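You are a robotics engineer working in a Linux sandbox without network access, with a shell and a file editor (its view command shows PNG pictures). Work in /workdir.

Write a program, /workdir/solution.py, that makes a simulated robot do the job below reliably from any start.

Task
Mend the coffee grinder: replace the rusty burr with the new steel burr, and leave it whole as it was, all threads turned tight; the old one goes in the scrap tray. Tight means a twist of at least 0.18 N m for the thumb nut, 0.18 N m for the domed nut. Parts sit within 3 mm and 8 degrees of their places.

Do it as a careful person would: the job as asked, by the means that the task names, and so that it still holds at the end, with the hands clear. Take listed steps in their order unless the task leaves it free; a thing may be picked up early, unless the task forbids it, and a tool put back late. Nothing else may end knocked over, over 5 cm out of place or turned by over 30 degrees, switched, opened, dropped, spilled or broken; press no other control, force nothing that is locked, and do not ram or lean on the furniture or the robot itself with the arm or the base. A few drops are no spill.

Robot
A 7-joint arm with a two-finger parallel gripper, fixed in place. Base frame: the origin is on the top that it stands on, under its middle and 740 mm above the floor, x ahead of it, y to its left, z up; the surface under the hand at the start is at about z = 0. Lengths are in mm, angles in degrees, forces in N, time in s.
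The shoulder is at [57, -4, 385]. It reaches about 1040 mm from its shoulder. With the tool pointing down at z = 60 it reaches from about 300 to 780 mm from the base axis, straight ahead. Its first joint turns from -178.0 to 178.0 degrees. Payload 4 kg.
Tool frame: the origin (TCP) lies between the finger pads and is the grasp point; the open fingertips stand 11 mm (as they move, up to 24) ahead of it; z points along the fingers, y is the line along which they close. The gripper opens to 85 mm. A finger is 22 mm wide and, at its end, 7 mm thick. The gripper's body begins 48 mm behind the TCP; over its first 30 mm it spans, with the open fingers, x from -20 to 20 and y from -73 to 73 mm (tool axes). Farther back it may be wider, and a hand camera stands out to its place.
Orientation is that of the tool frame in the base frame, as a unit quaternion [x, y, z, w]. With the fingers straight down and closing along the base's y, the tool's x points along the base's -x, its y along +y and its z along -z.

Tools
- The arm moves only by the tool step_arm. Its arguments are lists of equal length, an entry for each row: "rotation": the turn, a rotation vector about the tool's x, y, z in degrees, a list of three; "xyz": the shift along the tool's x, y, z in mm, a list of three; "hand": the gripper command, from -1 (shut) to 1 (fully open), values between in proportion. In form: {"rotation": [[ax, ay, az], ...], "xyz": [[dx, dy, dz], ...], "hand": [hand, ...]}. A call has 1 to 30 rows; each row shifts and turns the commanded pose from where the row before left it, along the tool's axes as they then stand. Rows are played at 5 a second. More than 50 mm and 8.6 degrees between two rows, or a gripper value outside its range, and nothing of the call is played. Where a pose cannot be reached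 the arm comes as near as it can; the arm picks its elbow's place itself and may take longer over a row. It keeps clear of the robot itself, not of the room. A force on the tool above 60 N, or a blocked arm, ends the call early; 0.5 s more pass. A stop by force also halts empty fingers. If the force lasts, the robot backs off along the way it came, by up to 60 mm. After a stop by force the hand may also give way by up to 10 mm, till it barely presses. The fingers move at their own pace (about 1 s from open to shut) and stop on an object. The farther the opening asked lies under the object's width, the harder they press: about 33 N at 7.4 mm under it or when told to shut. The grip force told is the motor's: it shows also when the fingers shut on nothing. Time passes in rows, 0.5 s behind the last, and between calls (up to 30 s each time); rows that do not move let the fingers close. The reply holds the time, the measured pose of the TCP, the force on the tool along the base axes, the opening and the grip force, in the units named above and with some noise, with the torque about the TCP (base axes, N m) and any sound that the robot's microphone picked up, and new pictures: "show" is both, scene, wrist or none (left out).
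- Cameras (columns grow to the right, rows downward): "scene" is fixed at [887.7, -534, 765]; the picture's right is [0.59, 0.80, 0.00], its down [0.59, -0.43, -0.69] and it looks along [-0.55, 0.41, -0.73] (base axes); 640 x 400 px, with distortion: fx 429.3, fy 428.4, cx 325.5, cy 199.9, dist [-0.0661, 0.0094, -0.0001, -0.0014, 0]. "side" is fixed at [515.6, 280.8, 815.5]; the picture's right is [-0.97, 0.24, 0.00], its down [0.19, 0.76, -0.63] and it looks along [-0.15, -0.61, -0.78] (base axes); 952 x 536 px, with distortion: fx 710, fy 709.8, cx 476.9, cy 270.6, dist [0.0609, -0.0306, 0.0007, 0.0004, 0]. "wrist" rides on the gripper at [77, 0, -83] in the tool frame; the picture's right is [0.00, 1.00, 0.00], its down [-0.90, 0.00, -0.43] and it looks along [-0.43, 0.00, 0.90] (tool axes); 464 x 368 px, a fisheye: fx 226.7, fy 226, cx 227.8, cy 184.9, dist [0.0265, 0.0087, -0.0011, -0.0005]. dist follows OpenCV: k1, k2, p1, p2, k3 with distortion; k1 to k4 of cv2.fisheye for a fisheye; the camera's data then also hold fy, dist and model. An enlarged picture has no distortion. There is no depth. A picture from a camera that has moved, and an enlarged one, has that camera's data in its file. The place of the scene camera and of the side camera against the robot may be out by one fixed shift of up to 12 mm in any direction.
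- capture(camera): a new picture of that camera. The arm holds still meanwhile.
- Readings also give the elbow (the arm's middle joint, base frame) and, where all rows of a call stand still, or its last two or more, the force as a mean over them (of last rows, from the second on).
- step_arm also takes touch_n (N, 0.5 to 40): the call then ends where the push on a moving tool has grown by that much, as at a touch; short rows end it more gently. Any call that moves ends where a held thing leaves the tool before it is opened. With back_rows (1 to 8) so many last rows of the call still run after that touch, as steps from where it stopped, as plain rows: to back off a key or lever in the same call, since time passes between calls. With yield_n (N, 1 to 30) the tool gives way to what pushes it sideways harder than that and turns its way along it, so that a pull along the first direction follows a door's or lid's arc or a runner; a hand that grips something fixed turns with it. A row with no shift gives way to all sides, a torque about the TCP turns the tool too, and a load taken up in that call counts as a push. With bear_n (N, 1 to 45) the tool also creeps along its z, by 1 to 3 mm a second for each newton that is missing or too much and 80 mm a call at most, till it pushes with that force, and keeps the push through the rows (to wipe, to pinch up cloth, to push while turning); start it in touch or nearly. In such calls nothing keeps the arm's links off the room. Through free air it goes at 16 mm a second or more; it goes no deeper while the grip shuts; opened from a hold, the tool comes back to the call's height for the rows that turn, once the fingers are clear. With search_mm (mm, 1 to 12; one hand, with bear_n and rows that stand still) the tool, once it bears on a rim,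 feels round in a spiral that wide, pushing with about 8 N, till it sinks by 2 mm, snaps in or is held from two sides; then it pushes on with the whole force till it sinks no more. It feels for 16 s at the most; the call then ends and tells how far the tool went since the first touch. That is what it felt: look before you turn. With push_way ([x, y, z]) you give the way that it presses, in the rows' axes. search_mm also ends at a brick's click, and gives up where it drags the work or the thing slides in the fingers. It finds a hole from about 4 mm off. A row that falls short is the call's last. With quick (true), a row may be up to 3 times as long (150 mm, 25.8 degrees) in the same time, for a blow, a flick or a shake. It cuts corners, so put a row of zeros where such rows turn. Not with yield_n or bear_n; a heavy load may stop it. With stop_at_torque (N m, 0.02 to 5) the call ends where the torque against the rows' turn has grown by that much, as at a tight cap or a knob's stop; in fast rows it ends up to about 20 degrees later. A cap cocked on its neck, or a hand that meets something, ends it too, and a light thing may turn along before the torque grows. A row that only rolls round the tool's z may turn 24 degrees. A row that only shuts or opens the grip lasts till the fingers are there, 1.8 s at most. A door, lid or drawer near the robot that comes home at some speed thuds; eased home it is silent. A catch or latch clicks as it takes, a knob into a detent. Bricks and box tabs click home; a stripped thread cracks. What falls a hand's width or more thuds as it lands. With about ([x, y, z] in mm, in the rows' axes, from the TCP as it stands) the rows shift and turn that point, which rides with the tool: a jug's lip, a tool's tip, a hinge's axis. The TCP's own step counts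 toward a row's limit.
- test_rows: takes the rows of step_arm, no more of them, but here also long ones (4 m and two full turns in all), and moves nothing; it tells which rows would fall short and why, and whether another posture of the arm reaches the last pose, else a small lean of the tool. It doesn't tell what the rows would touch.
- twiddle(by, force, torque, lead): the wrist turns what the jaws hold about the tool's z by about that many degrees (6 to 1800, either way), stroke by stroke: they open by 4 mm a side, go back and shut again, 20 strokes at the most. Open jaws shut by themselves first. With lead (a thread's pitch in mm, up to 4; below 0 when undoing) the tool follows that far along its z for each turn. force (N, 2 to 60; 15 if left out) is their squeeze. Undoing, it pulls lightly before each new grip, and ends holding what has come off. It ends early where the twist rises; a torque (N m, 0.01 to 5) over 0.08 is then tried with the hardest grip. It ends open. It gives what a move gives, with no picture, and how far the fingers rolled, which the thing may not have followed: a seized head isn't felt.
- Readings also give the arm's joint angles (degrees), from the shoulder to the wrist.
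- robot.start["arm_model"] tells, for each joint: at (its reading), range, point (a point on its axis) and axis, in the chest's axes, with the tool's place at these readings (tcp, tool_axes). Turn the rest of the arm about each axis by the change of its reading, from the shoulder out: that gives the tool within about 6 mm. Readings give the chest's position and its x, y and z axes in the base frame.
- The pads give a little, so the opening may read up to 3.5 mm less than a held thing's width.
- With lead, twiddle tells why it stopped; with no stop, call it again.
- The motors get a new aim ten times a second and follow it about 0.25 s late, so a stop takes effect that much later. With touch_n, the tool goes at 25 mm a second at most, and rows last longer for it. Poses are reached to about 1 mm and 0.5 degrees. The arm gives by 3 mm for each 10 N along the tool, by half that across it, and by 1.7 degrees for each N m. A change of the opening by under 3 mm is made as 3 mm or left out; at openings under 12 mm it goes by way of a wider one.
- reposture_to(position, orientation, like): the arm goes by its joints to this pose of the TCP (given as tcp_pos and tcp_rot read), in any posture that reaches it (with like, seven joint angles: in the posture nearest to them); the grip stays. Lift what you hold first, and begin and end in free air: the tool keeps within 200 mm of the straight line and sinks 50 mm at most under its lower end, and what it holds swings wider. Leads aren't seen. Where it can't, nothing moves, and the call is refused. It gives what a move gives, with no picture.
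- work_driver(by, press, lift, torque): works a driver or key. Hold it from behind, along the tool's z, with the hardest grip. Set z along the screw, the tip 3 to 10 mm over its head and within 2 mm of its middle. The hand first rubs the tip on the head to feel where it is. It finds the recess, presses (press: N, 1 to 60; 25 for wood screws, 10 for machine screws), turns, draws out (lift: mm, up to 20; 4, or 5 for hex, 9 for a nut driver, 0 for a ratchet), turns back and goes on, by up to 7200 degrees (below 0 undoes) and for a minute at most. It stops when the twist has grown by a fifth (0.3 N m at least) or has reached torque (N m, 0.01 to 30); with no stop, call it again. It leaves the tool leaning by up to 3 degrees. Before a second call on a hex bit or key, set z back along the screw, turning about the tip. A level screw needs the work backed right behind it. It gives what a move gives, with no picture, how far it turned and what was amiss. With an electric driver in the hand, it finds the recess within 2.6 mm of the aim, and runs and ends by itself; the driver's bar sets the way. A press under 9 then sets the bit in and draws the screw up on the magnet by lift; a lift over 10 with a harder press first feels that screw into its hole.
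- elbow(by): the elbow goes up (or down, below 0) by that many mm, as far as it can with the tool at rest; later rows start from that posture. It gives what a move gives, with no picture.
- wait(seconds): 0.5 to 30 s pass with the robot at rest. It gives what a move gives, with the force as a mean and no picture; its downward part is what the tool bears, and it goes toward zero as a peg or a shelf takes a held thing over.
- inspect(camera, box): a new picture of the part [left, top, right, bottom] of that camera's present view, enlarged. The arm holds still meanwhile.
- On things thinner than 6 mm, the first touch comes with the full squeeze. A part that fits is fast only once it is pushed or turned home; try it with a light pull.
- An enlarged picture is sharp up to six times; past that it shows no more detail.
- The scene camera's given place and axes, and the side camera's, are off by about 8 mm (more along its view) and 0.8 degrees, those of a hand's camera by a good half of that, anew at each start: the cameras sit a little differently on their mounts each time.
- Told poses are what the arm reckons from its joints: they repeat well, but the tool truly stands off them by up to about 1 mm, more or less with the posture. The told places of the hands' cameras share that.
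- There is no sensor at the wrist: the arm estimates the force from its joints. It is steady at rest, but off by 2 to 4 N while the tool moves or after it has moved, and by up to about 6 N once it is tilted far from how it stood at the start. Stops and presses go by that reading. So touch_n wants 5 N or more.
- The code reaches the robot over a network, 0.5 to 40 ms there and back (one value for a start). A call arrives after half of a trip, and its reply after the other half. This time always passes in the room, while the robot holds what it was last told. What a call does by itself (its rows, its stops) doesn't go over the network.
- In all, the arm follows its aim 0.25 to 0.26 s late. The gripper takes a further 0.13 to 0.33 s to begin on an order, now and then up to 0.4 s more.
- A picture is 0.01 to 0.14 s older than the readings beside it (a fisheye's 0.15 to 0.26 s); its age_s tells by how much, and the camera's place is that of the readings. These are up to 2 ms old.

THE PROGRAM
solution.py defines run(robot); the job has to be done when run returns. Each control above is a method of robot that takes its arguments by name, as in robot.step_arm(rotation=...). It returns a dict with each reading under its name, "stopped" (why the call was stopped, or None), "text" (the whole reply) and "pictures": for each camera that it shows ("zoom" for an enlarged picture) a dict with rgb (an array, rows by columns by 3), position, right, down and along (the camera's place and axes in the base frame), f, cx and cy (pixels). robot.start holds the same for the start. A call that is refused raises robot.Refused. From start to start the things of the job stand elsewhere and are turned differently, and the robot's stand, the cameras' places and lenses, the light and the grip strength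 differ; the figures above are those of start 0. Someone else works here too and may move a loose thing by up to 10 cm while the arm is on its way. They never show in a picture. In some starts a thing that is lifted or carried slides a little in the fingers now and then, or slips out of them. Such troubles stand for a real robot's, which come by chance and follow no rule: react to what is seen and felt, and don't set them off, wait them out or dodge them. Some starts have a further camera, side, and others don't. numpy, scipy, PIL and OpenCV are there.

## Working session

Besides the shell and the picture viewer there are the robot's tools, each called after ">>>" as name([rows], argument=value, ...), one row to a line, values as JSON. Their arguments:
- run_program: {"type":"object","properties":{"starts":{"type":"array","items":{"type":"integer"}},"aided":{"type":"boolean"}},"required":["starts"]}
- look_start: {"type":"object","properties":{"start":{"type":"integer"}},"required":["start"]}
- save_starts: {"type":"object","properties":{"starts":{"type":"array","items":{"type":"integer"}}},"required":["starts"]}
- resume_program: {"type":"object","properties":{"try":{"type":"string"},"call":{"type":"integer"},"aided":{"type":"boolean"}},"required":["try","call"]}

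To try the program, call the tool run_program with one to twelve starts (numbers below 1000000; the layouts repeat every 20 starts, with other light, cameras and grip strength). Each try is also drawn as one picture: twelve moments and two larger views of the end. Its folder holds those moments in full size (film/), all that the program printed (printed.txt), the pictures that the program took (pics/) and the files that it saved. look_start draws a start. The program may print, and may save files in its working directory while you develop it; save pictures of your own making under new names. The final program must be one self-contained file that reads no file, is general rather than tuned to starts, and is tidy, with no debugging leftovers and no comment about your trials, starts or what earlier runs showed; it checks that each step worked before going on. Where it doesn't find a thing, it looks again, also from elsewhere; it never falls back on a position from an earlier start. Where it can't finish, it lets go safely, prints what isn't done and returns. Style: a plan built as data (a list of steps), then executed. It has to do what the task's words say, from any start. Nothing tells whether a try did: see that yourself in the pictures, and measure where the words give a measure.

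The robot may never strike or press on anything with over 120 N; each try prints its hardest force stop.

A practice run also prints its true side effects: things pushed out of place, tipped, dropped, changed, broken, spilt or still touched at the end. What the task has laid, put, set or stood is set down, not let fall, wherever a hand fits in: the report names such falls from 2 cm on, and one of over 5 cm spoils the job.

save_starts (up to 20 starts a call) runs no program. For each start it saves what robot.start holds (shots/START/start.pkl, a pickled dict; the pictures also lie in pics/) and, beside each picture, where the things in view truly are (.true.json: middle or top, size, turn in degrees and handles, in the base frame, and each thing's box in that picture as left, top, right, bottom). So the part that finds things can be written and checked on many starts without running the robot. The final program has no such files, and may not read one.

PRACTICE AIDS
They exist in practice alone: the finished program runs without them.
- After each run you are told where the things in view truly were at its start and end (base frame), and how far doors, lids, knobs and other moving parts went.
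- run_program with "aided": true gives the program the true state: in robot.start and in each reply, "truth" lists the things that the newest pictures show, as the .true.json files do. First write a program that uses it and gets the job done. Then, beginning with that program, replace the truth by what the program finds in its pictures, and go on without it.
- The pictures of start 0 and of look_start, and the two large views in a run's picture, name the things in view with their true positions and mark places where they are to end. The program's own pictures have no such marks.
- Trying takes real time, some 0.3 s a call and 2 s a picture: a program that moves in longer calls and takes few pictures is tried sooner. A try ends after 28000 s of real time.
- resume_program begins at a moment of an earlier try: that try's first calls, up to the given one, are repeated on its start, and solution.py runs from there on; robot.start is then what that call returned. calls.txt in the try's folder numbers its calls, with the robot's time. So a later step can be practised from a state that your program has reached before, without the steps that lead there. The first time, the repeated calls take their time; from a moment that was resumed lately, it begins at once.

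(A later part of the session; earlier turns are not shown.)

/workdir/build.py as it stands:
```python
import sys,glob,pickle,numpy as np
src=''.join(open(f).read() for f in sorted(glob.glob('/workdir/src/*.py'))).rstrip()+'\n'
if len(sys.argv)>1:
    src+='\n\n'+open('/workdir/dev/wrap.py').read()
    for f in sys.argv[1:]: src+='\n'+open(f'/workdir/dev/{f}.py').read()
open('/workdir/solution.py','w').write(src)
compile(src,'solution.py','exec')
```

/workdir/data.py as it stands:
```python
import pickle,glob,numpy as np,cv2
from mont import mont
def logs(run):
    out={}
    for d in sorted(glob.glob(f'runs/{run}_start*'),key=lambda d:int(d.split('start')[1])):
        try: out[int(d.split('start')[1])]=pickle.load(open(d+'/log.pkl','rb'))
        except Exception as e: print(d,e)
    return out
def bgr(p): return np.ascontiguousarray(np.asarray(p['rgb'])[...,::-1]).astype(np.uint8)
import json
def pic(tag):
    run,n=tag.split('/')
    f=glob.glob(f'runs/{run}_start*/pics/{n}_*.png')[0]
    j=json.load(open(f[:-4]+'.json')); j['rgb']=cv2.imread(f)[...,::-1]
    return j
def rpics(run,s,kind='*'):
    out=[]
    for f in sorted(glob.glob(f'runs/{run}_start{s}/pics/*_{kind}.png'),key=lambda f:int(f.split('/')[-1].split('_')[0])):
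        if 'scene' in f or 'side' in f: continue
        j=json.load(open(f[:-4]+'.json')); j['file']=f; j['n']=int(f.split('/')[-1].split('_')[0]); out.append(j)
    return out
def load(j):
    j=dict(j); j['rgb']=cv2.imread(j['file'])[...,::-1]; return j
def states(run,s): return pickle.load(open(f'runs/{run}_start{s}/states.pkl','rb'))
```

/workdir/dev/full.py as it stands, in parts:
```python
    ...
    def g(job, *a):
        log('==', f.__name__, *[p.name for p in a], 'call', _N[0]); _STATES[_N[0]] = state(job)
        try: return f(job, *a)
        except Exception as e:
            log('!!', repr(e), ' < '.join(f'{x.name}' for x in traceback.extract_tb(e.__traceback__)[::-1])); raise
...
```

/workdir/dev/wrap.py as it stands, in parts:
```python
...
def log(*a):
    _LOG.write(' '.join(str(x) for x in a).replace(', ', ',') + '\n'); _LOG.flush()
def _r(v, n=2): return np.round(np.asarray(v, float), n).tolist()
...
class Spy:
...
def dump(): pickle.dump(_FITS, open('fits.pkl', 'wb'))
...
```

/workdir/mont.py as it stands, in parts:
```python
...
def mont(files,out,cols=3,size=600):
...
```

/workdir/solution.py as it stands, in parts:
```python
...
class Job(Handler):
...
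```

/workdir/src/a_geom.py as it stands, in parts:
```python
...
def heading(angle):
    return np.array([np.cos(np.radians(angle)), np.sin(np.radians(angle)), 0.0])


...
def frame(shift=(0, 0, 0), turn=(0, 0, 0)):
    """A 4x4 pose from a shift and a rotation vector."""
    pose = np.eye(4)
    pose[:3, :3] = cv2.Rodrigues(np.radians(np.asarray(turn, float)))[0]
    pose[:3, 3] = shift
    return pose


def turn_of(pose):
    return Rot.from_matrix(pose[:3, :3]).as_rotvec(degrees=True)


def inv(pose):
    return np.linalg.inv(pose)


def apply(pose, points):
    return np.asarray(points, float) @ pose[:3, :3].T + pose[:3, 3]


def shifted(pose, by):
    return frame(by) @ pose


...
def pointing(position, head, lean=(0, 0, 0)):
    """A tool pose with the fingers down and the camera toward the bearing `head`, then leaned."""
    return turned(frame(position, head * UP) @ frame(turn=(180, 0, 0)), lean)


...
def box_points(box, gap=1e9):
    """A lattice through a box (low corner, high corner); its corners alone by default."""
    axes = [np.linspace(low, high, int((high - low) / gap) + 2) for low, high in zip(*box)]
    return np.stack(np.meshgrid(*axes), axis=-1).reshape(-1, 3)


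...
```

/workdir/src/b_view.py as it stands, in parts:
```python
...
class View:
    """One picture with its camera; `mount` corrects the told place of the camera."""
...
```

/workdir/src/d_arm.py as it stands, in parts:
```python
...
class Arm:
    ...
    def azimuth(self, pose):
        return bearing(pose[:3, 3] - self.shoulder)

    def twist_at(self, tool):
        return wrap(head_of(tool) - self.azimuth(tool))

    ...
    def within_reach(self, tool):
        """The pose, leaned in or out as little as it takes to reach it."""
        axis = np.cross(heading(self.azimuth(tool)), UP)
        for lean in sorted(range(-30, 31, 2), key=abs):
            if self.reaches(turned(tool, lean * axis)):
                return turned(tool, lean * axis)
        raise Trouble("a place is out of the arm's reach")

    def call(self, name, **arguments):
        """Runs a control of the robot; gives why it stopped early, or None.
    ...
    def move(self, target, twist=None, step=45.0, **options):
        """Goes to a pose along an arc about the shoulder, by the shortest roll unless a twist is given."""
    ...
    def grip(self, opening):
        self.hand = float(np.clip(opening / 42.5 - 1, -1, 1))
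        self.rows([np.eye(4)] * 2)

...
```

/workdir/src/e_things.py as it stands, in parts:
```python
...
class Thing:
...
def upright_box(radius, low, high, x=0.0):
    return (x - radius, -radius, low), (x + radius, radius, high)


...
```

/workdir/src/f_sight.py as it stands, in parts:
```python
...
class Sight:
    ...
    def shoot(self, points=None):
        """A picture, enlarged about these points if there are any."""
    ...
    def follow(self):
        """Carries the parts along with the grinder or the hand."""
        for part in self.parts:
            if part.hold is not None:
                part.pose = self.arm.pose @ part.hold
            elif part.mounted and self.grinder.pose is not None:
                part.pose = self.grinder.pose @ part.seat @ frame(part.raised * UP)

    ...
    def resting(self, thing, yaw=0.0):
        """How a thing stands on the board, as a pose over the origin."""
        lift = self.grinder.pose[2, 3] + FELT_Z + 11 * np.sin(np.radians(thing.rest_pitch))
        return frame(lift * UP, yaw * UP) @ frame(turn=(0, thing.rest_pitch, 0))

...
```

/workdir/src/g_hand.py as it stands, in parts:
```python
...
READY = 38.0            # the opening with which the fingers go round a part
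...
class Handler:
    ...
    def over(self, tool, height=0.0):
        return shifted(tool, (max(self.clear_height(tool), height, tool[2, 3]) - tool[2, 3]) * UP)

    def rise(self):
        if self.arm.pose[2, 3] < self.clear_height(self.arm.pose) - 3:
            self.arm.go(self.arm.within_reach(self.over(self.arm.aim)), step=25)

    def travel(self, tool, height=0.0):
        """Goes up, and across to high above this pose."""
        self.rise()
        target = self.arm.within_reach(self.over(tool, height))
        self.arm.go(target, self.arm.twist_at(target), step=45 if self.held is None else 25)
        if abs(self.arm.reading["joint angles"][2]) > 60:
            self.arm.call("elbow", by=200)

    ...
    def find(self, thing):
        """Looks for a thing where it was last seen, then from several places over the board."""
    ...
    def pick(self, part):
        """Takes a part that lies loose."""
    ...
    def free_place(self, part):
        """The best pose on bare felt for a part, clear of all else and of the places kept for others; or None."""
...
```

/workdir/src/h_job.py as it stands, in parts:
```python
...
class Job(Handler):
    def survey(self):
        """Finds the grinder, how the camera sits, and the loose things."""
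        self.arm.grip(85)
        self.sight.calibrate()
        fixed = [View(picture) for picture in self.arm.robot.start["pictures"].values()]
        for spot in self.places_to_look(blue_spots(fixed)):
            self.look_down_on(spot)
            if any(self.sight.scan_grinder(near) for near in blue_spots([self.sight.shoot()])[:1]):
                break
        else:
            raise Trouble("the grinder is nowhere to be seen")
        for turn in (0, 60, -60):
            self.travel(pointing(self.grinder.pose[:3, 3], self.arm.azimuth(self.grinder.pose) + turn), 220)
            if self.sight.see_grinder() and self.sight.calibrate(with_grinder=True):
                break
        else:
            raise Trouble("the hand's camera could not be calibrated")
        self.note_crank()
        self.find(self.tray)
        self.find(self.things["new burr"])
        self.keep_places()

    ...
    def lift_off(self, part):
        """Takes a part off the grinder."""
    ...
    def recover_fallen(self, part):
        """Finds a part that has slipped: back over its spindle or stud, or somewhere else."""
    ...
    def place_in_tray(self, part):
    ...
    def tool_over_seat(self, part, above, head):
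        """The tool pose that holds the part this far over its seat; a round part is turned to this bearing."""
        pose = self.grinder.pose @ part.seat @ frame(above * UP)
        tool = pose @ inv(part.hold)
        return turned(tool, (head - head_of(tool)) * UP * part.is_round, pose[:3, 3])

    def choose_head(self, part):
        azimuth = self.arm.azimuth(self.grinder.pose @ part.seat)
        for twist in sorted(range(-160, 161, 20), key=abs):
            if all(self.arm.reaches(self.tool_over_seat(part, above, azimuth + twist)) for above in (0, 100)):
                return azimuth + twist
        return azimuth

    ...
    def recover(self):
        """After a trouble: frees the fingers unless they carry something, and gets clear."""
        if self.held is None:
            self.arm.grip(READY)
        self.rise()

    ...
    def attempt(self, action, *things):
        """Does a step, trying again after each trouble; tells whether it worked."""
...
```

```bash
cd /workdir && cat dev/wrap.py dev/e8.py res.py; head -c 1500 shots/0/pics/*wrist*.true.json 2>/dev/null; ls shots/0 shots/0/pics; ls runs/016_start29 | head -20; tail -30 runs/016_start29/printed.txt
```

```text
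# ---- development logging (not in the final program)
import pickle, sys, time as _time, traceback
_LOG = open('log.txt', 'w'); _N = [0, 0]; _JOB = [None]
def log(*a):
    _LOG.write(' '.join(str(x) for x in a).replace(', ', ',') + '\n'); _LOG.flush()
def _r(v, n=2): return np.round(np.asarray(v, float), n).tolist()
def _where():
    f = sys._getframe(2); names = []
    while f:
        n = f.f_code.co_name
        if n not in ('call', 'rows', 'move', 'run', '<module>', '_fit', 'refine', '<listcomp>', '<genexpr>', 'inner', 'execute') and f.f_globals is globals(): names.append(n)
        f = f.f_back
    return '<'.join(names[:3])
_KNOWN = ("joints allow a turn about the tool's z of", 'mean force', 'time_s', 'tcp_pos', 'tcp_rot', 'contact_force', 'torque', 'opening', 'gripper_force', 'joint angles', 'elbow', 'chest position', 'chest axes')
class Spy:
    def __init__(s, robot, start=None):
        s._robot = robot; s.start = start or robot.start; s.Refused = robot.Refused; s.truth = s.start.get('truth')
    def __getattr__(s, name):
        def inner(**kw):
            r = getattr(s._robot, name)(**kw); _N[0] += 1
            if r.get('truth'): s.truth = r['truth']
            if name not in ('inspect', 'capture') and 'tcp_pos' in r:
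                T = frame(r['tcp_pos'], Rot.from_quat(r['tcp_rot']).as_rotvec(degrees=True))
                extra = [l[:200] for l in r['text'].split('\n') if l.split(':')[0] not in _KNOWN]
                opts = {k: v for k, v in kw.items() if k not in ('rotation', 'xyz', 'hand')}
                q = r['joint angles']
                log(_N[0], f"t={r['time_s']}", _where(), name if name != 'step_arm' else f"n={len(kw['xyz'])}", opts or '', f"p={r['tcp_pos']} h={head_of(T):.1f} l={_r(lean_of(T)[:2],1)} F={r['contact_force']} T={r['torque'][2]} o={r['opening']} q={q[2]},{q[6]}", extra or '')
            return r
        return inner
_fit0 = fit
def _fit(scene, spread, reach, rounds=7):
    x, share = _fit0(scene, spread, reach, rounds)
    items = scene(x); v = items[-1][0]; _N[1] += 1
    name = items[-1][1].__name__.replace('_shape', '')
    P = items[-1][2]; extra = ''
    j = _JOB[0]
    if j is not None and 'see_held' in _where(): extra = f"hold={_r((inv(j.arm.pose) @ P)[:3, 3])}"
    log(f"   fit#{_N[1]}", _where(), name, f"v={len(items)} q={share:.2f} x={_r([a for a, b in zip(x, spread) if b > 0.002])} at={_r(P[:3, 3])} yaw={bearing(P[:3,0]):.1f} tilt={tilt_of(P):.1f}", extra)
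    im = cv2.resize(v.rgb[..., ::-1].astype(np.uint8), None, fx=1.5, fy=1.5, interpolation=cv2.INTER_CUBIC)
    for vv, shape, pose in items:
        if vv is v:
            o = Outline(shape, v, pose)
            if len(o.points):
                st, pl = o.edges(3)
                for p, g in zip(o.pixels, np.max(st * (np.abs(pl) < 1.3), axis=1) > 0.12):
                    q = ((p + 0.5) * 1.5 - 0.5) * 16
                    cv2.circle(im, (int(q[0]), int(q[1])), 22, (0, 255, 0) if g else (0, 0, 255), -1, cv2.LINE_AA, 4)
    cv2.putText(im, f"{_N[1]} {name} {share:.2f}", (5, 28), 0, 0.9, (255, 0, 255), 2)
    _FITS[_N[1]] = cv2.imencode('.jpg', im, [cv2.IMWRITE_JPEG_QUALITY, 80])[1]
    return x, share
_FITS = {}
fit = _fit
def dump(): pickle.dump(_FITS, open('fits.pkl', 'wb'))
def state(job):
    return dict(ground=None if job.sight.ground is None else job.sight.ground[0, 0].tolist(), bare=None if job.sight.bare is None else np.packbits(job.sight.bare).tobytes(), mount=job.sight.mount.tolist(), on_tool=job.sight.on_tool.tolist(), hand=job.arm.hand, things={n: {k: (v.tolist() if isinstance(v, np.ndarray) else v) for k, v in vars(t).items() if k not in ('shape', 'boxes', 'name')} for n, t in job.things.items()})

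def resume(robot):
    lens = dict(_LENS, rgb=np.zeros((368, 464, 3)))
    spy = Spy(robot, dict(robot.start, arm_model={'point': [[60., 0, 0]]}, pictures={'wrist': lens})); _N[0] = _CALL
    job = Job(spy); _JOB[0] = job
    job.sight.mount = np.array(_STATE['mount']); job.sight.on_tool = np.array(_STATE['on_tool']); job.arm.hand = _STATE['hand']
    if _STATE.get('ground'):
        job.sight.ground = level_grid(np.array(_STATE['ground']) + [400, 400, 0], 400, 4)
        job.sight.bare = np.unpackbits(np.frombuffer(_STATE['bare'], np.uint8))[:201 * 201].reshape(201, 201).astype(bool)
    for n, t in _STATE['things'].items():
        for k, v in t.items(): setattr(job.things[n], k, np.array(v) if isinstance(v, list) else v)
    return job
def true(job, *names):
    job.arm.robot.capture(camera='wrist')
    return [(t['name'][:9], t.get('centre'), t.get('yaw')) for t in job.arm.robot.truth if any(n in t['name'] for n in names)]
def run(robot):
    job=resume(robot); arm=job.arm; nut=job.things['first thumb nut']
    try:
        job.things['grinder'].pose=frame((478.4,-196.5,-0.1),1.6*UP)
        nut.mounted=True; nut.hold=None; nut.raised=1.2; arm.hand=-1
        arm.grip(READY); job.sight.follow()
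        for action,*names in PLAN[9:]:
            for attempt in range(3):
                try:
                    if attempt: job.recover()
                    action(job,*(job.things[n] for n in names)); break
                except Trouble as t: print(t)
            else: break
    except Exception:
        log(traceback.format_exc()); print(traceback.format_exc()[-600:])
    pickle.dump(_STATES, open('states.pkl', 'wb')); dump()
# res.py run start statecall call devfiles...
import sys,pickle,json,subprocess
run,s,k,c=sys.argv[1:5]
S=pickle.load(open(f'runs/{run}_start{s}/states.pkl','rb'))
L=json.load(open(f'runs/{run}_start{s}/pics/000_wrist.json'))
open('dev/_state.py','w').write(f'_STATE={S[int(k)]!r}\n_LENS={L!r}\n_CALL={c}\n')
subprocess.run(['python3','build.py','_state',*sys.argv[5:]],check=True)
{"time_s": 0.0, "things": [{"name": "new steel burr", "centre": [359.0, -217.0, 30.0], "size": [39.0, 37.0, 42.0], "yaw": 147.0, "tilt": 0, "foot_top_z": [9.0, 51.0], "box": [285, 92, 305, 112]}, {"name": "bridge bar", "centre": [480.0, -195.0, 119.0], "size": [152.0, 22.0, 12.0], "yaw": 0.0, "tilt": 0, "foot_top_z": [113.0, 125.0], "box": [302, 131, 328, 208]}, {"name": "grinder crank", "centre": [480.0, -232.0, 150.0], "size": [24.0, 95.0, 51.0], "yaw": 0.0, "tilt": 0, "foot_top_z": [125.0, 176.0], "box": [276, 168, 327, 190]}, {"name": "thumb nut", "centre": [418.0, -195.0, 132.0], "size": [26.0, 25.0, 15.0], "yaw": 0.0, "tilt": 0, "foot_top_z": [125.0, 140.0], "box": [314, 134, 330, 151]}, {"name": "thumb nut", "centre": [542.0, -195.0, 132.0], "size": [26.0, 25.0, 15.0], "yaw": 0.0, "tilt": 0, "foot_top_z": [125.0, 140.0], "box": [305, 198, 319, 211]}, {"name": "domed nut", "centre": [480.0, -195.0, 160.0], "size": [26.0, 25.0, 20.0], "yaw": 0.0, "tilt": 0, "foot_top_z":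 [150.0, 170.0], "box": [314, 173, 330, 188]}, {"name": "rusty burr", "centre": [480.0, -195.0, 90.0], "size": [39.0, 37.0, 42.0], "yaw": 0.0, "tilt": 0, "foot_top_z": [69.0, 111.0], "box": [298, 154, 311, 173]}, {"name": "mend scrap", "top": [652.0, -175.0, 13.0], "size": [104.0, 84.0], "yaw": -4.0}, {"name": "blue coffee grinder", "centre": [480.0, -195.0, 85.0], "size": [150.0, 134.0, 152.0], "yaw": 0.0, "tilt": 0, "foot_top_z": [9.0, 161.0], "box": [268, 126, 340, 207]}, {"name": "grey project board",shots/0:
pics
start.pkl

shots/0/pics:
000_scene.json
000_scene.png
000_scene.true.json
000_side.json
000_side.png
000_side.true.json
000_wrist.json
000_wrist.png
000_wrist.true.json
calls.txt
film
film.png
fits.pkl
log.txt
pics
printed.txt
solution.py
states.pkl
Trouble: the bridge slipped out of the fingers.
Trouble: the second thumb nut slipped out of the fingers.
Trouble: the second thumb nut slipped out of the fingers.
Trouble: the second thumb nut is nowhere to be seen.
Trouble: the second thumb nut is nowhere to be seen.
Trouble: the second thumb nut is nowhere to be seen.
Trouble: the second thumb nut is nowhere to be seen.
Not done: put on second thumb nut; put on crank; put on domed nut; check work; hands clear.
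[1017, 1018] 1233.9
```

```bash
cd /workdir && cat > dev/drop.py <<'EOF'
_NAMES = {'domed nut': 'domed nut', 'crank': 'grinder crank', 'first thumb nut': 'thumb nut', 'second thumb nut': 'thumb nut', 'bridge': 'bridge bar', 'rusty burr': 'rusty burr', 'new burr': 'new steel burr'}
_DATA = []
def _truth(job):
    out = {}
    for cam in ('wrist', 'scene', 'side'):
        try: r = job.arm.robot.capture(camera=cam)
        except Exception: continue
        for t in r['truth']:
            if 'centre' in t: out[(t['name'], tuple(t['centre']))] = t
    return list(out.values())
def _mine(job, part):
    c = [t for t in _truth(job) if t['name'] == _NAMES[part.name]]
    if 'thumb' in part.name:
        other = [p for p in job.sight.parts if 'thumb' in p.name and p is not part][0]
        job.sight.follow(); o = getattr(other, 'true', None) if not other.mounted else apply(other.pose, (0, 0, 7))
        if o is not None: c = [t for t in c if np.linalg.norm(np.array(t['centre']) - o) > 9]
    return c[0] if c else None
def _pack(v):
    return dict(jpg=cv2.imencode('.png', v.rgb[..., ::-1].astype(np.uint8))[1], told=v.told, pose=v.pose, focal=v.focal, centre=v.centre, model=v.model, dist=v.dist)
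def drop(job, part, target, rng, kind):
    arm = job.arm; job.rise()
    target = arm.within_reach(job.over(target)); start = arm.pose.copy()
    part.hold = None; part.lost = True
    rows0 = arm.rows
    def rows(steps, **o):
        k = int(rng.integers(0, max(len(steps) - 1, 1))); log('DROP row', k, 'of', len(steps))
        arm.aim = reduce(np.matmul, steps, arm.aim)
        return arm.call('step_arm', rotation=[turn_of(s).tolist() for s in steps], xyz=[s[:3, 3].tolist() for s in steps], hand=[-1.0 if i < k else -0.3 for i in range(len(steps))])
    arm.rows = rows
    try: arm.move(target, arm.twist_at(target), step=25)
    finally: del arm.rows
    arm.grip(READY); arm.call('wait', seconds=2.0)
    t = _mine(job, part); g = job.grinder.pose
    rec = dict(part=part.name, kind=kind, truth=t, start=start, target=target, views=[], grinder=g.copy())
    _DATA.append(rec)
    if t is None:
        print(part.name, kind, 'not seen'); return
    c = np.array(t['centre']); part.true = c
    print(part.name[:9], kind, 'g', _r(apply(inv(g), c), 0), 'tilt', t['tilt'], 'z', t['foot_top_z'])
    half = 25 if part.is_round else 80
    try:
        for height, turn in ((290, 0), (0, 0), (0, 100)):
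            az = arm.azimuth(frame(c)) + turn
            job.travel(pointing(c * [1, 1, 0] - (40 if height else 0) * heading(az), az), height)
            for pts in (None, box_points((c - half, c + half))):
                if pts is None and not height: continue
                v = job.sight.shoot(pts); rec['views'].append(dict(_pack(v), tool=arm.pose, opening=arm.opening))
        rec['all'] = _truth(job)
    except Trouble as e: print(e)
    if t['tilt'] == 0 and t['foot_top_z'][0] < 10 and part.is_round:
        part.pose = shifted(job.sight.resting(part), c * [1, 1, 0]); part.lost = False
    elif t['foot_top_z'][0] < 10:
        s = np.array(t['size']).max() / 2
        job.things[f'junk{len(_DATA)}'] = Thing('junk', None, [upright_box(min(s, 40), 0, 40)], pose=frame(c * [1, 1, 0]))
        if not part.is_round and t['tilt'] < 20:
            try: job.find(part); del job.things[f'junk{len(_DATA)}']
            except Trouble as e: print(e)
def run(robot):
    job = Job(Spy(robot)); _JOB[0] = job
    rng = np.random.default_rng(int(abs(robot.start['pictures']['wrist']['f']) * 1000) % 100000)
    try:
        job.attempt(Job.survey)
        for name in ('domed nut', 'crank', 'first thumb nut', 'second thumb nut', 'bridge', 'rusty burr'):
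            part = job.things[name]
            def off(job, part):
                job.recover_fallen(part)
                if part.mounted: job.lift_off(part)
                elif job.held is not part: job.pick(part)
                job.rise()
                pose = job.free_place(part) if name != 'rusty burr' else job.place_in_tray(part)
                part.place = None
                drop(job, part, pose @ inv(part.hold), rng, 'off')
            job.attempt(off, part)
        for name in ('new burr', 'bridge', 'first thumb nut', 'second thumb nut', 'crank', 'domed nut', 'new burr', 'first thumb nut', 'domed nut'):
            part = job.things[name]
            if part.lost or part.mounted: continue
            try:
                job.recover(); job.pick(part)
                far = job.free_place(part)
                tool = job.tool_over_seat(part, 40, job.choose_head(part))
                tool = shifted(tool, (job.arm.pose - tool)[:3, 3] * [1, 1, 0] * 0.45)
                drop(job, part, tool, rng, 'on')
            except Trouble as e: print(e)
    except Exception:
        log(traceback.format_exc()); print(traceback.format_exc()[-600:])
    pickle.dump(_DATA, open('drops.pkl', 'wb')); dump()
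EOF
python3 build.py drop && echo ok
```

```text
ok
```

>>> run_program(starts=[0,1,2,3,4,5,6,7,8,9], aided=true)

```text
start 0: the program ran to its end; ended at 990 s after 785 calls; force stops 0; side effects: mend burr old was dropped, not set down; mend crank was dropped, not set down; mend bridge was dropped, not set down; mend burr was dropped, not set down; picture: runs/017_start0/film.png
truly, at the start (base frame, mm): new steel burr middle [359.0, -217.0, 30.0], turned 147.0 degrees; bridge bar middle [480.0, -195.0, 119.0], turned 0.0 degrees; grinder crank middle [480.0, -232.0, 150.0], turned 0.0 degrees; thumb nut middle [418.0, -195.0, 132.0], turned 0.0 degrees; thumb nut middle [542.0, -195.0, 132.0], turned 0.0 degrees; domed nut middle [480.0, -195.0, 160.0], turned 0.0 degrees; rusty burr middle [480.0, -195.0, 90.0], turned 0.0 degrees; mend scrap top [652.0, -175.0, 13.0], turned -4.0 degrees; blue coffee grinder middle [480.0, -195.0, 85.0], turned 0.0 degrees; grey project board middle [480.0, -215.0, 5.0], turned 0.0 degrees
truly, at the end (base frame, mm): new steel burr middle [389.0, -244.0, 24.0], turned 5.0 degrees; bridge bar middle [557.0, -302.0, 15.0], turned 24.0 degrees; grinder crank middle [404.0, -323.0, 21.0], turned -134.0 degrees; thumb nut middle [352.0, -181.0, 17.0], turned -84.0 degrees; thumb nut middle [554.0, -170.0, 17.0], turned 60.0 degrees; domed nut middle [323.0, -64.0, 21.0], turned 56.0 degrees; rusty burr middle [684.0, -174.0, 34.0], turned 136.0 degrees; mend scrap top [652.0, -176.0, 13.0], turned -3.0 degrees; blue coffee grinder middle [475.0, -196.0, 85.0], turned 3.0 degrees; grey project board middle [480.0, -215.0, 5.0], turned 0.0 degrees; scrap tray middle [652.0, -176.0, 21.0], turned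 -3.0 degrees
domed nut off g [-111.0, 103.0, 19.0] tilt 0 z [9.0, 29.0]
crank off g [-75.0, -129.0, 21.0] tilt 90 z [8.0, 33.0]
Trouble: the robot refused a move: rotation must be a list of 1 to 30 entries.
Trouble: the robot refused a move: rotation must be a list of 1 to 30 entries.
first thu off g [120.0, 101.0, 17.0] tilt 0 z [9.0, 24.0]
second th off g [-121.0, 20.0, 17.0] tilt 0 z [9.0, 24.0]
bridge off g [77.0, -111.0, 15.0] tilt 180 z [9.0, 21.0]
rusty bur off g [211.0, 10.0, 34.0] tilt 0 z [13.0, 55.0]
new burr on g [-99.0, -16.0, 30.0] tilt 0 z [9.0, 51.0]
first thu on g [81.0, 21.0, 17.0] tilt 0 z [9.0, 24.0]
the hand can't get at the second thumb nut
domed nut on g [-145.0, 138.0, 21.0] tilt 89 z [5.0, 38.0]
new burr on g [-88.0, -45.0, 24.0] tilt 102 z [-4.0, 52.0]
the hand can't get at the first thumb nut

start 1: the program ran to its end; ended at 799 s after 588 calls; force stops 0; side effects: mend burr old was dropped, not set down; picture: runs/017_start1/film.png
truly, at the start (base frame, mm): new steel burr middle [741.0, -225.0, 30.0], turned 171.0 degrees; bridge bar middle [682.0, -53.0, 119.0], turned 135.0 degrees; grinder crank middle [708.0, -27.0, 150.0], turned 135.0 degrees; thumb nut middle [726.0, -97.0, 132.0], turned 135.0 degrees; thumb nut middle [639.0, -9.0, 132.0], turned 135.0 degrees; domed nut middle [682.0, -53.0, 160.0], turned 135.0 degrees; rusty burr middle [682.0, -53.0, 90.0], turned 135.0 degrees; mend scrap top [547.0, 54.0, 13.0], turned 131.0 degrees; yellow t-shirt middle [306.0, 208.0, 22.0], its own corners (two of the hem, then the upper outer ends) [[325.0, 259.0, 3.0], [308.0, 200.0, 2.0], [239.0, 228.0, 1.0], [419.0, 157.0, 1.0]], the middle of its top edge [299.0, 150.0, 2.0], 22% lying open; scrap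 tray middle [547.0, 54.0, 21.0], turned 131.0 degrees
truly, at the end (base frame, mm): new steel burr middle [743.0, -226.0, 30.0], turned 162.0 degrees; bridge bar middle [676.0, 97.0, 15.0], turned 135.0 degrees; grinder crank middle [789.0, -16.0, 23.0], turned 58.0 degrees; thumb nut middle [681.0, -166.0, 17.0], turned 26.0 degrees; thumb nut middle [570.0, -13.0, 19.0], turned 117.0 degrees; domed nut middle [590.0, -87.0, 21.0], turned 76.0 degrees; rusty burr middle [611.0, -11.0, 29.0], turned -116.0 degrees; mend scrap top [546.0, 55.0, 13.0], turned 130.0 degrees; blue coffee grinder middle [682.0, -55.0, 85.0], turned 135.0 degrees; grey project board middle [697.0, -40.0, 5.0], turned 135.0 degrees; scrap tray middle [546.0, 55.0, 21.0], turned 130.0 degrees
domed nut off g [43.0, 89.0, 21.0] tilt 89 z [5.0, 38.0]
crank off g [-49.0, -103.0, 23.0] tilt 162 z [-16.0, 62.0]
first thu off g [108.0, 46.0, 19.0] tilt 32 z [4.0, 35.0]
second th off g [-79.0, 97.0, 17.0] tilt 0 z [9.0, 24.0]
bridge off g [110.0, -104.0, 15.0] tilt 0 z [9.0, 21.0]
the bridge is nowhere to be seen
rusty bur off g [80.0, 18.0, 29.0] tilt 88 z [4.0, 54.0]
the new burr slipped out of the fingers
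second th on g [-78.0, 80.0, 17.0] tilt 0 z [9.0, 24.0]

start 2: the program ran to its end; ended at 928 s after 793 calls; force stops 0; side effects: mend burr old was dropped, not set down; mend burr was dropped, not set down; mend bridge was dropped, not set down; picture: runs/017_start2/film.png
truly, at the start (base frame, mm): new steel burr middle [506.0, -93.0, 30.0], turned 79.0 degrees; bridge bar middle [654.0, 25.0, 119.0], turned 45.0 degrees; grinder crank middle [680.0, -1.0, 150.0], turned 45.0 degrees; thumb nut middle [610.0, -19.0, 132.0], turned 45.0 degrees; thumb nut middle [698.0, 69.0, 132.0], turned 45.0 degrees; domed nut middle [654.0, 25.0, 160.0], turned 45.0 degrees; rusty burr middle [654.0, 25.0, 90.0], turned 45.0 degrees; mend scrap top [761.0, 161.0, 13.0], turned 41.0 degrees
truly, at the end (base frame, mm): new steel burr middle [596.0, -66.0, 24.0], turned 97.0 degrees; bridge bar middle [634.0, -151.0, 15.0], turned 32.0 degrees; grinder crank middle [624.0, -173.0, 26.0], turned 18.0 degrees; thumb nut middle [522.0, -63.0, 17.0], turned -55.0 degrees; thumb nut middle [721.0, -20.0, 17.0], turned -65.0 degrees; domed nut middle [640.0, 17.0, 84.0], turned -35.0 degrees; rusty burr middle [774.0, 191.0, 28.0], turned 72.0 degrees; mend scrap top [761.0, 163.0, 13.0], turned 42.0 degrees; blue coffee grinder middle [654.0, 25.0, 85.0], turned 45.0 degrees; grey project board middle [668.0, 11.0, 5.0], turned 45.0 degrees; scrap tray middle [761.0, 163.0, 21.0], turned 42.0 degrees
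Trouble: the robot refused a move: rotation must be a list of 1 to 30 entries.
Trouble: the domed nut is nowhere to be seen.
Trouble: the domed nut is nowhere to be seen.
Trouble: the domed nut is nowhere to be seen.
Trouble: the domed nut is nowhere to be seen.
Trouble: the domed nut is nowhere to be seen.
crank off g [-30.0, -21.0, 124.0] tilt 42 z [73.0, 176.0]
first thu off g [15.0, -80.0, 16.0] tilt 0 z [9.0, 24.0]
second th off g [-153.0, 29.0, 16.0] tilt 180 z [9.0, 24.0]
bridge off g [-139.0, -110.0, 14.0] tilt 0 z [9.0, 21.0]
the bridge is nowhere to be seen
rusty bur off g [202.0, 31.0, 27.0] tilt 102 z [-3.0, 58.0]
new burr on g [-106.0, -23.0, 23.0] tilt 102 z [-7.0, 54.0]
the hand can't get at the first thumb nut
the hand can't get at the first thumb nut

start 3: the program ran to its end; ended at 795 s after 619 calls; force stops 0; side effects: mend burr old was dropped, not set down; mend burr was dropped, not set down; mend bridge was dropped, not set down; mend crank was dropped, not set down; picture: runs/017_start3/film.png
truly, at the start (base frame, mm): new steel burr middle [479.0, 151.0, 30.0], turned 28.0 degrees; bridge bar middle [445.0, 380.0, 119.0], turned 90.0 degrees; grinder crank middle [482.0, 380.0, 150.0], turned 90.0 degrees; thumb nut middle [445.0, 318.0, 132.0], turned 90.0 degrees; thumb nut middle [445.0, 442.0, 132.0], turned 90.0 degrees; domed nut middle [445.0, 380.0, 160.0], turned 90.0 degrees; rusty burr middle [445.0, 380.0, 90.0], turned 90.0 degrees; mend scrap top [425.0, 552.0, 13.0], turned 86.0 degrees; blue coffee grinder middle [445.0, 380.0, 85.0], turned 90.0 degrees
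truly, at the end (base frame, mm): new steel burr middle [498.0, 199.0, 24.0], turned -21.0 degrees; bridge bar middle [395.0, 207.0, 15.0], turned 27.0 degrees; grinder crank middle [623.0, 356.0, 17.0], turned -96.0 degrees; thumb nut middle [494.0, 287.0, 17.0], turned 61.0 degrees; thumb nut middle [521.0, 513.0, 17.0], turned -84.0 degrees; domed nut middle [586.0, 807.0, 12.0], turned 25.0 degrees; rusty burr middle [439.0, 468.0, 29.0], turned 4.0 degrees; mend scrap top [424.0, 567.0, 13.0], turned 87.0 degrees; blue coffee grinder middle [444.0, 381.0, 85.0], turned 90.0 degrees; grey project board middle [465.0, 381.0, 5.0], turned 90.0 degrees; scrap tray middle [424.0, 567.0, 21.0], turned 87.0 degrees
domed nut off g [427.0, -140.0, 12.0] tilt 89 z [-5.0, 30.0]
a place is out of the arm's reach
crank off g [-25.0, -179.0, 17.0] tilt 75 z [-1.0, 35.0]
first thu off g [130.0, -77.0, 17.0] tilt 180 z [9.0, 24.0]
second th off g [-109.0, -65.0, 17.0] tilt 0 z [9.0, 24.0]
bridge off g [-174.0, 49.0, 15.0] tilt 0 z [9.0, 21.0]
the bridge is nowhere to be seen
rusty bur off g [87.0, 5.0, 29.0] tilt 87 z [3.0, 54.0]
new burr on g [-181.0, -54.0, 24.0] tilt 102 z [-7.0, 54.0]
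second th on g [-93.0, -50.0, 17.0] tilt 0 z [9.0, 24.0]

start 4: the program ran to its end; ended at 764 s after 574 calls; force stops 0; side effects: mend burr old was dropped, not set down; mend bridge was dropped, not set down; mend burr was dropped, not set down; mend crank was dropped, not set down; picture: runs/017_start4/film.png
truly, at the start (base frame, mm): new steel burr middle [538.0, -187.0, 30.0], turned -167.0 degrees; bridge bar middle [654.0, 25.0, 119.0], turned 45.0 degrees; grinder crank middle [680.0, -1.0, 150.0], turned 45.0 degrees; thumb nut middle [610.0, -19.0, 132.0], turned 45.0 degrees; thumb nut middle [698.0, 69.0, 132.0], turned 45.0 degrees; domed nut middle [654.0, 25.0, 160.0], turned 45.0 degrees; rusty burr middle [654.0, 25.0, 90.0], turned 45.0 degrees; mend scrap top [761.0, 161.0, 13.0], turned 41.0 degrees; blue coffee grinder middle [654.0, 25.0, 85.0], turned 45.0 degrees
truly, at the end (base frame, mm): new steel burr middle [559.0, -108.0, 31.0], turned -170.0 degrees; bridge bar middle [528.0, -83.0, 15.0], turned -14.0 degrees; grinder crank middle [686.0, -101.0, 45.0], turned -45.0 degrees; thumb nut middle [477.0, 9.0, 21.0], turned 171.0 degrees; thumb nut middle [562.0, 243.0, 12.0], turned -62.0 degrees; domed nut middle [561.0, -169.0, 19.0], turned -23.0 degrees; rusty burr middle [746.0, 179.0, 34.0], turned -93.0 degrees; mend scrap top [759.0, 161.0, 13.0], turned 40.0 degrees; blue coffee grinder middle [654.0, 25.0, 85.0], turned 45.0 degrees; grey project board middle [668.0, 11.0, 5.0], turned 45.0 degrees; scrap tray middle [759.0, 161.0, 21.0], turned 40.0 degrees
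domed nut off g [-203.0, -71.0, 19.0] tilt 180 z [9.0, 29.0]
crank off g [-66.0, -108.0, 46.0] tilt 104 z [2.0, 90.0]
first thu off g [89.0, 219.0, 12.0] tilt 90 z [-4.0, 29.0]
second th off g [-136.0, 115.0, 21.0] tilt 90 z [5.0, 38.0]
bridge off g [-167.0, 12.0, 15.0] tilt 0 z [9.0, 21.0]
the bridge is nowhere to be seen
rusty bur off g [174.0, 44.0, 34.0] tilt 0 z [13.0, 55.0]
new burr on g [-161.0, -26.0, 31.0] tilt 81 z [9.0, 53.0]

start 5: the program ran to its end; ended at 968 s after 754 calls; force stops 0; side effects: mend burr old was dropped, not set down; mend crank was dropped, not set down; mend bridge was dropped, not set down; mend burr was dropped, not set down; picture: runs/017_start5/film.png
truly, at the start (base frame, mm): new steel burr middle [358.0, 326.0, 30.0], turned 90.0 degrees; bridge bar middle [445.0, 480.0, 119.0], turned 90.0 degrees; grinder crank middle [482.0, 480.0, 150.0], turned 90.0 degrees; thumb nut middle [445.0, 418.0, 132.0], turned 90.0 degrees; thumb nut middle [445.0, 542.0, 132.0], turned 90.0 degrees; domed nut middle [445.0, 480.0, 160.0], turned 90.0 degrees; rusty burr middle [445.0, 480.0, 90.0], turned 90.0 degrees; mend scrap top [425.0, 652.0, 13.0], turned 86.0 degrees
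truly, at the end (base frame, mm): new steel burr middle [398.0, 356.0, 24.0], turned -140.0 degrees; bridge bar middle [530.0, 356.0, 15.0], turned 41.0 degrees; grinder crank middle [568.0, 492.0, 21.0], turned 92.0 degrees; thumb nut middle [403.0, 312.0, 17.0], turned 6.0 degrees; thumb nut middle [561.0, 558.0, 17.0], turned 120.0 degrees; domed nut middle [30.0, 258.0, 12.0], turned -162.0 degrees; rusty burr middle [424.0, 655.0, 34.0], turned 167.0 degrees; mend scrap top [425.0, 652.0, 13.0], turned 87.0 degrees; blue coffee grinder middle [445.0, 476.0, 85.0], turned 94.0 degrees; grey project board middle [465.0, 479.0, 5.0], turned 90.0 degrees; scrap tray middle [425.0, 652.0, 21.0], turned 87.0 degrees
Trouble: the robot refused a move: rotation must be a list of 1 to 30 entries.
Trouble: the domed nut is not on its thread.
Trouble: the domed nut is not on its thread.
Trouble: the domed nut is not on its thread.
Trouble: the domed nut is not on its thread.
Trouble: the domed nut is not on its thread.
crank off g [7.0, -122.0, 21.0] tilt 90 z [8.0, 33.0]
Trouble: the robot refused a move: rotation must be a list of 1 to 30 entries.
Trouble: the robot refused a move: rotation must be a list of 1 to 30 entries.
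Trouble: the hand can't get at the first thumb nut.
Trouble: the hand can't get at the first thumb nut.
Trouble: the hand can't get at the first thumb nut.
Trouble: the hand can't get at the first thumb nut.
second th off g [-161.0, 55.0, 18.0] tilt 180 z [9.0, 24.0]
bridge off g [-127.0, -75.0, 15.0] tilt 0 z [9.0, 21.0]
the bridge is nowhere to be seen
rusty bur off g [180.0, 7.0, 34.0] tilt 0 z [13.0, 55.0]
new burr on g [-101.0, 69.0, 30.0] tilt 0 z [9.0, 51.0]
the hand can't get at the first thumb nut
new burr on g [-116.0, 57.0, 24.0] tilt 102 z [-4.0, 52.0]
the hand can't get at the first thumb nut

start 6: the program ran to its end; ended at 847 s after 689 calls; force stops 0; side effects: mend burr old was dropped, not set down; mend bridge was dropped, not set down; mend burr was dropped, not set down; picture: runs/017_start6/film.png
truly, at the start (base frame, mm): new steel burr middle [403.0, -122.0, 30.0], turned 156.0 degrees; bridge bar middle [430.0, 5.0, 119.0], turned 0.0 degrees; grinder crank middle [430.0, -32.0, 150.0], turned 0.0 degrees; thumb nut middle [368.0, 5.0, 132.0], turned 0.0 degrees; thumb nut middle [492.0, 5.0, 132.0], turned 0.0 degrees; domed nut middle [430.0, 5.0, 160.0], turned 0.0 degrees; rusty burr middle [430.0, 5.0, 90.0], turned 0.0 degrees; mend scrap top [602.0, 25.0, 13.0], turned -4.0 degrees; blue coffee grinder middle [430.0, 5.0, 85.0], turned 0.0 degrees; scrap tray middle [602.0, 25.0, 21.0], turned -4.0 degrees; grey project board middle [430.0, -15.0, 5.0], turned 0.0 degrees
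truly, at the end (base frame, mm): new steel burr middle [421.0, -109.0, 24.0], turned 174.0 degrees; bridge bar middle [537.0, -98.0, 15.0], turned -2.0 degrees; grinder crank middle [270.0, 49.0, 21.0], turned 176.0 degrees; thumb nut middle [310.0, 103.0, 17.0], turned 87.0 degrees; thumb nut middle [499.0, 86.0, 17.0], turned -1.0 degrees; domed nut middle [364.0, -76.0, 22.0], turned -137.0 degrees; rusty burr middle [511.0, 13.0, 29.0], turned -87.0 degrees; mend scrap top [614.0, 24.0, 13.0], turned -1.0 degrees; blue coffee grinder middle [430.0, 2.0, 85.0], turned -1.0 degrees; grey project board middle [430.0, -15.0, 5.0], turned 0.0 degrees; scrap tray middle [614.0, 24.0, 21.0], turned -1.0 degrees
domed nut off g [-66.0, -80.0, 22.0] tilt 45 z [2.0, 41.0]
crank off g [-27.0, -10.0, 131.0] tilt 0 z [105.0, 156.0]
first thu off g [65.0, 85.0, 17.0] tilt 180 z [9.0, 24.0]
second th off g [-102.0, 86.0, 17.0] tilt 0 z [9.0, 24.0]
Trouble: the fingers met something on their way down.
bridge off g [108.0, -98.0, 15.0] tilt 0 z [9.0, 21.0]
the bridge is nowhere to be seen
rusty bur off g [81.0, 12.0, 29.0] tilt 87 z [1.0, 56.0]
new burr on g [-17.0, -100.0, 30.0] tilt 0 z [9.0, 51.0]
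second th on g [-122.0, 99.0, 17.0] tilt 0 z [9.0, 24.0]
new burr on g [-7.0, -111.0, 24.0] tilt 102 z [1.0, 46.0]

start 7: the program ran to its end; ended at 1056 s after 843 calls; force stops 0; side effects: mend burr old was dropped, not set down; mend crank was dropped, not set down; mend burr was dropped, not set down; mend bridge was dropped, not set down; picture: runs/017_start7/film.png
truly, at the start (base frame, mm): new steel burr middle [564.0, -66.0, 30.0], turned 79.0 degrees; bridge bar middle [654.0, 25.0, 119.0], turned 45.0 degrees; grinder crank middle [680.0, -1.0, 150.0], turned 45.0 degrees; thumb nut middle [610.0, -19.0, 132.0], turned 45.0 degrees; thumb nut middle [698.0, 69.0, 132.0], turned 45.0 degrees; domed nut middle [654.0, 25.0, 160.0], turned 45.0 degrees; rusty burr middle [654.0, 25.0, 90.0], turned 45.0 degrees; mend scrap top [771.0, 126.0, 13.0], turned 43.0 degrees; blue coffee grinder middle [654.0, 25.0, 85.0], turned 45.0 degrees; grey project board middle [668.0, 11.0, 5.0], turned 45.0 degrees
truly, at the end (base frame, mm): new steel burr middle [589.0, -63.0, 30.0], turned 131.0 degrees; bridge bar middle [622.0, 276.0, 16.0], turned -54.0 degrees; grinder crank middle [657.0, -163.0, 23.0], turned -8.0 degrees; thumb nut middle [541.0, -12.0, 17.0], turned -4.0 degrees; thumb nut middle [730.0, 260.0, 21.0], turned -101.0 degrees; domed nut middle [821.0, -60.0, 21.0], turned 69.0 degrees; rusty burr middle [671.0, 21.0, 91.0], turned -66.0 degrees; mend scrap top [771.0, 126.0, 13.0], turned 43.0 degrees; blue coffee grinder middle [655.0, 24.0, 85.0], turned 46.0 degrees; grey project board middle [668.0, 10.0, 5.0], turned 45.0 degrees; scrap tray middle [771.0, 126.0, 21.0], turned 43.0 degrees
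domed nut off g [22.0, -98.0, 19.0] tilt 0 z [9.0, 29.0]
crank off g [-131.0, -134.0, 23.0] tilt 162 z [-16.0, 62.0]
Trouble: the robot refused a move: rotation must be a list of 1 to 30 entries.
Trouble: the robot refused a move: rotation must be a list of 1 to 30 entries.
Trouble: the robot refused a move: rotation must be a list of 1 to 30 entries.
Trouble: the first thumb nut is nowhere to be seen.
Trouble: the first thumb nut is nowhere to be seen.
Trouble: the first thumb nut is nowhere to be seen.
second th off g [-104.0, 57.0, 17.0] tilt 180 z [9.0, 24.0]
bridge off g [160.0, 197.0, 16.0] tilt 91 z [0.0, 33.0]
rusty bur off g [9.0, -14.0, 91.0] tilt 112 z [59.0, 123.0]
new burr on g [-113.0, -12.0, 30.0] tilt 0 z [9.0, 51.0]
domed nut on g [54.0, -178.0, 21.0] tilt 89 z [5.0, 38.0]
new burr on g [-108.0, -13.0, 30.0] tilt 0 z [9.0, 51.0]

start 8: the program ran to its end; ended at 737 s after 555 calls; force stops 0; side effects: mend dome on the floor; mend burr old was dropped, not set down; mend bridge was dropped, not set down; mend crank was dropped, not set down; mend burr was dropped, not set down; picture: runs/017_start8/film.png
truly, at the start (base frame, mm): new steel burr middle [250.0, -259.0, 30.0], turned 56.0 degrees; bridge bar middle [480.0, -195.0, 119.0], turned 0.0 degrees; grinder crank middle [480.0, -232.0, 150.0], turned 0.0 degrees; thumb nut middle [418.0, -195.0, 132.0], turned 0.0 degrees; thumb nut middle [542.0, -195.0, 132.0], turned 0.0 degrees; domed nut middle [480.0, -195.0, 160.0], turned 0.0 degrees; rusty burr middle [480.0, -195.0, 90.0], turned 0.0 degrees; mend scrap top [652.0, -175.0, 13.0], turned -4.0 degrees; blue coffee grinder middle [480.0, -195.0, 85.0], turned 0.0 degrees; grey project board middle [480.0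, -215.0, 5.0], turned 0.0 degrees; scrap tray middle [652.0, -175.0, 21.0], turned -4.0 degrees
truly, at the end (base frame, mm): 
domed nut off not seen
crank off g [-44.0, -73.0, 53.0] tilt 90 z [4.0, 100.0]
first thu off g [-59.0, 97.0, 18.0] tilt 180 z [9.0, 24.0]
second thumb nut off not seen
bridge off g [111.0, -97.0, 16.0] tilt 0 z [9.0, 21.0]
the bridge is nowhere to be seen
rusty bur off g [90.0, 1.0, 25.0] tilt 102 z [-4.0, 52.0]
new burr on not seen

start 9: the program ran to its end; ended at 950 s after 820 calls; force stops 0; side effects: mend burr old was dropped, not set down; mend crank was dropped, not set down; mend bridge was dropped, not set down; mend burr was dropped, not set down; picture: runs/017_start9/film.png
truly, at the start (base frame, mm): new steel burr middle [587.0, -75.0, 30.0], turned -130.0 degrees; bridge bar middle [654.0, 25.0, 119.0], turned 45.0 degrees; grinder crank middle [680.0, -1.0, 150.0], turned 45.0 degrees; thumb nut middle [610.0, -19.0, 132.0], turned 45.0 degrees; thumb nut middle [698.0, 69.0, 132.0], turned 45.0 degrees; domed nut middle [654.0, 25.0, 160.0], turned 45.0 degrees; rusty burr middle [654.0, 25.0, 90.0], turned 45.0 degrees; mend scrap top [761.0, 161.0, 13.0], turned 41.0 degrees; blue coffee grinder middle [654.0, 25.0, 85.0], turned 45.0 degrees; grey project board middle [668.0, 11.0, 5.0], turned 45.0 degrees
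truly, at the end (base frame, mm): new steel burr middle [555.0, -32.0, 24.0], turned -92.0 degrees; bridge bar middle [518.0, -57.0, 15.0], turned -41.0 degrees; grinder crank middle [679.0, -134.0, 21.0], turned -92.0 degrees; thumb nut middle [477.0, 105.0, 8.0], turned 145.0 degrees; thumb nut middle [701.0, 118.0, 21.0], turned -174.0 degrees; domed nut middle [555.0, 9.0, 19.0], turned -27.0 degrees; rusty burr middle [764.0, 162.0, 34.0], turned 55.0 degrees; mend scrap top [768.0, 165.0, 13.0], turned 40.0 degrees; blue coffee grinder middle [655.0, 23.0, 85.0], turned 46.0 degrees; grey project board middle [669.0, 10.0, 5.0], turned 45.0 degrees; scrap tray middle [768.0, 165.0, 21.0], turned 40.0 degrees
domed nut off g [-82.0, 60.0, 18.0] tilt 180 z [9.0, 29.0]
crank off g [-95.0, -128.0, 20.0] tilt 90 z [8.0, 33.0]
Trouble: the robot refused a move: rotation must be a list of 1 to 30 entries.
Trouble: the first thumb nut is nowhere to be seen.
Trouble: the first thumb nut is nowhere to be seen.
Trouble: the first thumb nut is nowhere to be seen.
Trouble: the first thumb nut is nowhere to be seen.
Trouble: the first thumb nut is nowhere to be seen.
Trouble: the second thumb nut is not on its thread.
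Trouble: the second thumb nut is not on its thread.
Trouble: the second thumb nut is not on its thread.
Trouble: the second thumb nut is not on its thread.
Trouble: the second thumb nut is not on its thread.
Trouble: the second thumb nut is not on its thread.
bridge off g [-154.0, 42.0, 14.0] tilt 0 z [9.0, 21.0]
the bridge is nowhere to be seen
rusty bur off g [175.0, 19.0, 33.0] tilt 0 z [13.0, 55.0]
new burr on g [-110.0, 33.0, 23.0] tilt 102 z [-4.0, 52.0]
```

```bash
cd /workdir && cat mont.py && cat > dd.py <<'EOF'
from devv import *
import pickle
def load_drops():
    out=[]
    for s in range(10):
        try: D=pickle.load(open(f'runs/017_start{s}/drops.pkl','rb'))
        except Exception as e: print(s,e); continue
        for r in D:
            if r['truth'] is None or not r['views']: continue
            r['start_no']=s; vs=[]
            for d in r['views']:
                v=View.__new__(View); v.rgb=cv2.imdecode(d['jpg'],1)[...,::-1].astype(np.float32)
                for k in ('told','pose','focal','centre','model','dist'): setattr(v,k,d[k])
                v.blocks=[]; v.tool=d['tool']; v.opening=d['opening']; vs.append(v)
            r['v']=vs; out.append(r)
    return out
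EOF
cat > t14.py <<'EOF'
from dd import *
from mont import mont
D=load_drops(); print(len(D))
for i,r in enumerate(D): print(i,r['start_no'],r['part'][:9],r['truth']['tilt'],r['truth']['centre'][2],len(r['v']),end=' | ')
ims=[]
for i,r in enumerate(D):
    if 'nut' in r['part'] and len(r['v'])>=3 and (r['truth']['tilt']>0 or i<20):
        im=r['v'][2].rgb[...,::-1].astype(np.uint8).copy(); cv2.putText(im,f"{i} t{r['truth']['tilt']}",(5,40),0,1.4,(255,0,255),3); ims.append(im)
mont(ims,'v/a.png',7,220)
EOF
python3 t14.py
```

```text
import sys,cv2,numpy as np,os
def mont(files,out,cols=3,size=600):
    ims=[]
    for f in files:
        im=cv2.imread(f) if isinstance(f,str) else f
        k=size/max(im.shape[:2]); im=cv2.resize(im,None,fx=k,fy=k,interpolation=cv2.INTER_CUBIC if k>1 else cv2.INTER_AREA)
        c=np.zeros((size,size,3),np.uint8); c[:im.shape[0],:im.shape[1]]=im[:size,:size]
        if isinstance(f,str): cv2.putText(c,f.split('/')[-3][-11:]+' '+os.path.basename(f) if f.count('/')>1 else f,(4,16),0,0.5,(0,255,0),1)
        ims.append(c)
    while len(ims)%cols: ims.append(np.zeros((size,size,3),np.uint8))
    cv2.imwrite(out,np.vstack([np.hstack(ims[i:i+cols]) for i in range(0,len(ims),cols)]))
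if __name__=='__main__':
    mont(sys.argv[4:],sys.argv[1],int(sys.argv[2]),int(sys.argv[3]))
69
0 0 domed nut 0 19.0 4 | 1 0 crank 90 21.0 4 | 2 0 first thu 0 17.0 4 | 3 0 second th 0 17.0 4 | 4 0 bridge 180 15.0 4 | 5 0 rusty bur 0 34.0 4 | 6 0 new burr 0 30.0 4 | 7 0 first thu 0 17.0 4 | 8 0 domed nut 89 21.0 4 | 9 0 new burr 102 24.0 4 | 10 1 domed nut 89 21.0 4 | 11 1 crank 162 23.0 4 | 12 1 first thu 32 19.0 4 | 13 1 second th 0 17.0 4 | 14 1 bridge 0 15.0 4 | 15 1 rusty bur 88 29.0 4 | 16 1 second th 0 17.0 4 | 17 2 crank 42 124.0 4 | 18 2 first thu 0 17.0 4 | 19 2 second th 180 17.0 4 | 20 2 bridge 0 15.0 4 | 21 2 rusty bur 102 28.0 4 | 22 2 new burr 102 24.0 4 | 23 3 crank 75 17.0 4 | 24 3 first thu 180 17.0 4 | 25 3 second th 0 17.0 4 | 26 3 bridge 0 15.0 4 | 27 3 rusty bur 87 29.0 4 | 28 3 new burr 102 24.0 4 | 29 3 second th 0 17.0 4 | 30 4 domed nut 180 19.0 4 | 31 4 crank 104 46.0 4 | 32 4 first thu 90 12.0 4 | 33 4 second th 90 21.0 4 | 34 4 bridge 0 15.0 4 | 35 4 rusty bur 0 34.0 4 | 36 4 new burr 81 31.0 4 | 37 5 crank 90 21.0 4 | 38 5 second th 180 17.0 4 | 39 5 bridge 0 15.0 4 | 40 5 rusty bur 0 34.0 4 | 41 5 new burr 0 30.0 4 | 42 5 new burr 102 24.0 4 | 43 6 domed nut 45 22.0 4 | 44 6 crank 0 131.0 4 | 45 6 first thu 180 17.0 4 | 46 6 second th 0 17.0 4 | 47 6 bridge 0 15.0 4 | 48 6 rusty bur 87 29.0 4 | 49 6 new burr 0 30.0 4 | 50 6 second th 0 17.0 4 | 51 6 new burr 102 24.0 4 | 52 7 domed nut 0 19.0 4 | 53 7 crank 162 23.0 4 | 54 7 second th 180 17.0 4 | 55 7 bridge 91 16.0 4 | 56 7 rusty bur 112 91.0 4 | 57 7 new burr 0 30.0 4 | 58 7 domed nut 89 21.0 4 | 59 7 new burr 0 30.0 4 | 60 8 crank 90 52.0 4 | 61 8 first thu 180 17.0 4 | 62 8 bridge 0 15.0 4 | 63 8 rusty bur 102 24.0 4 | 64 9 domed nut 180 19.0 4 | 65 9 crank 90 21.0 4 | 66 9 bridge 0 15.0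 4 | 67 9 rusty bur 0 34.0 4 | 68 9 new burr 102 24.0 4 | 
```

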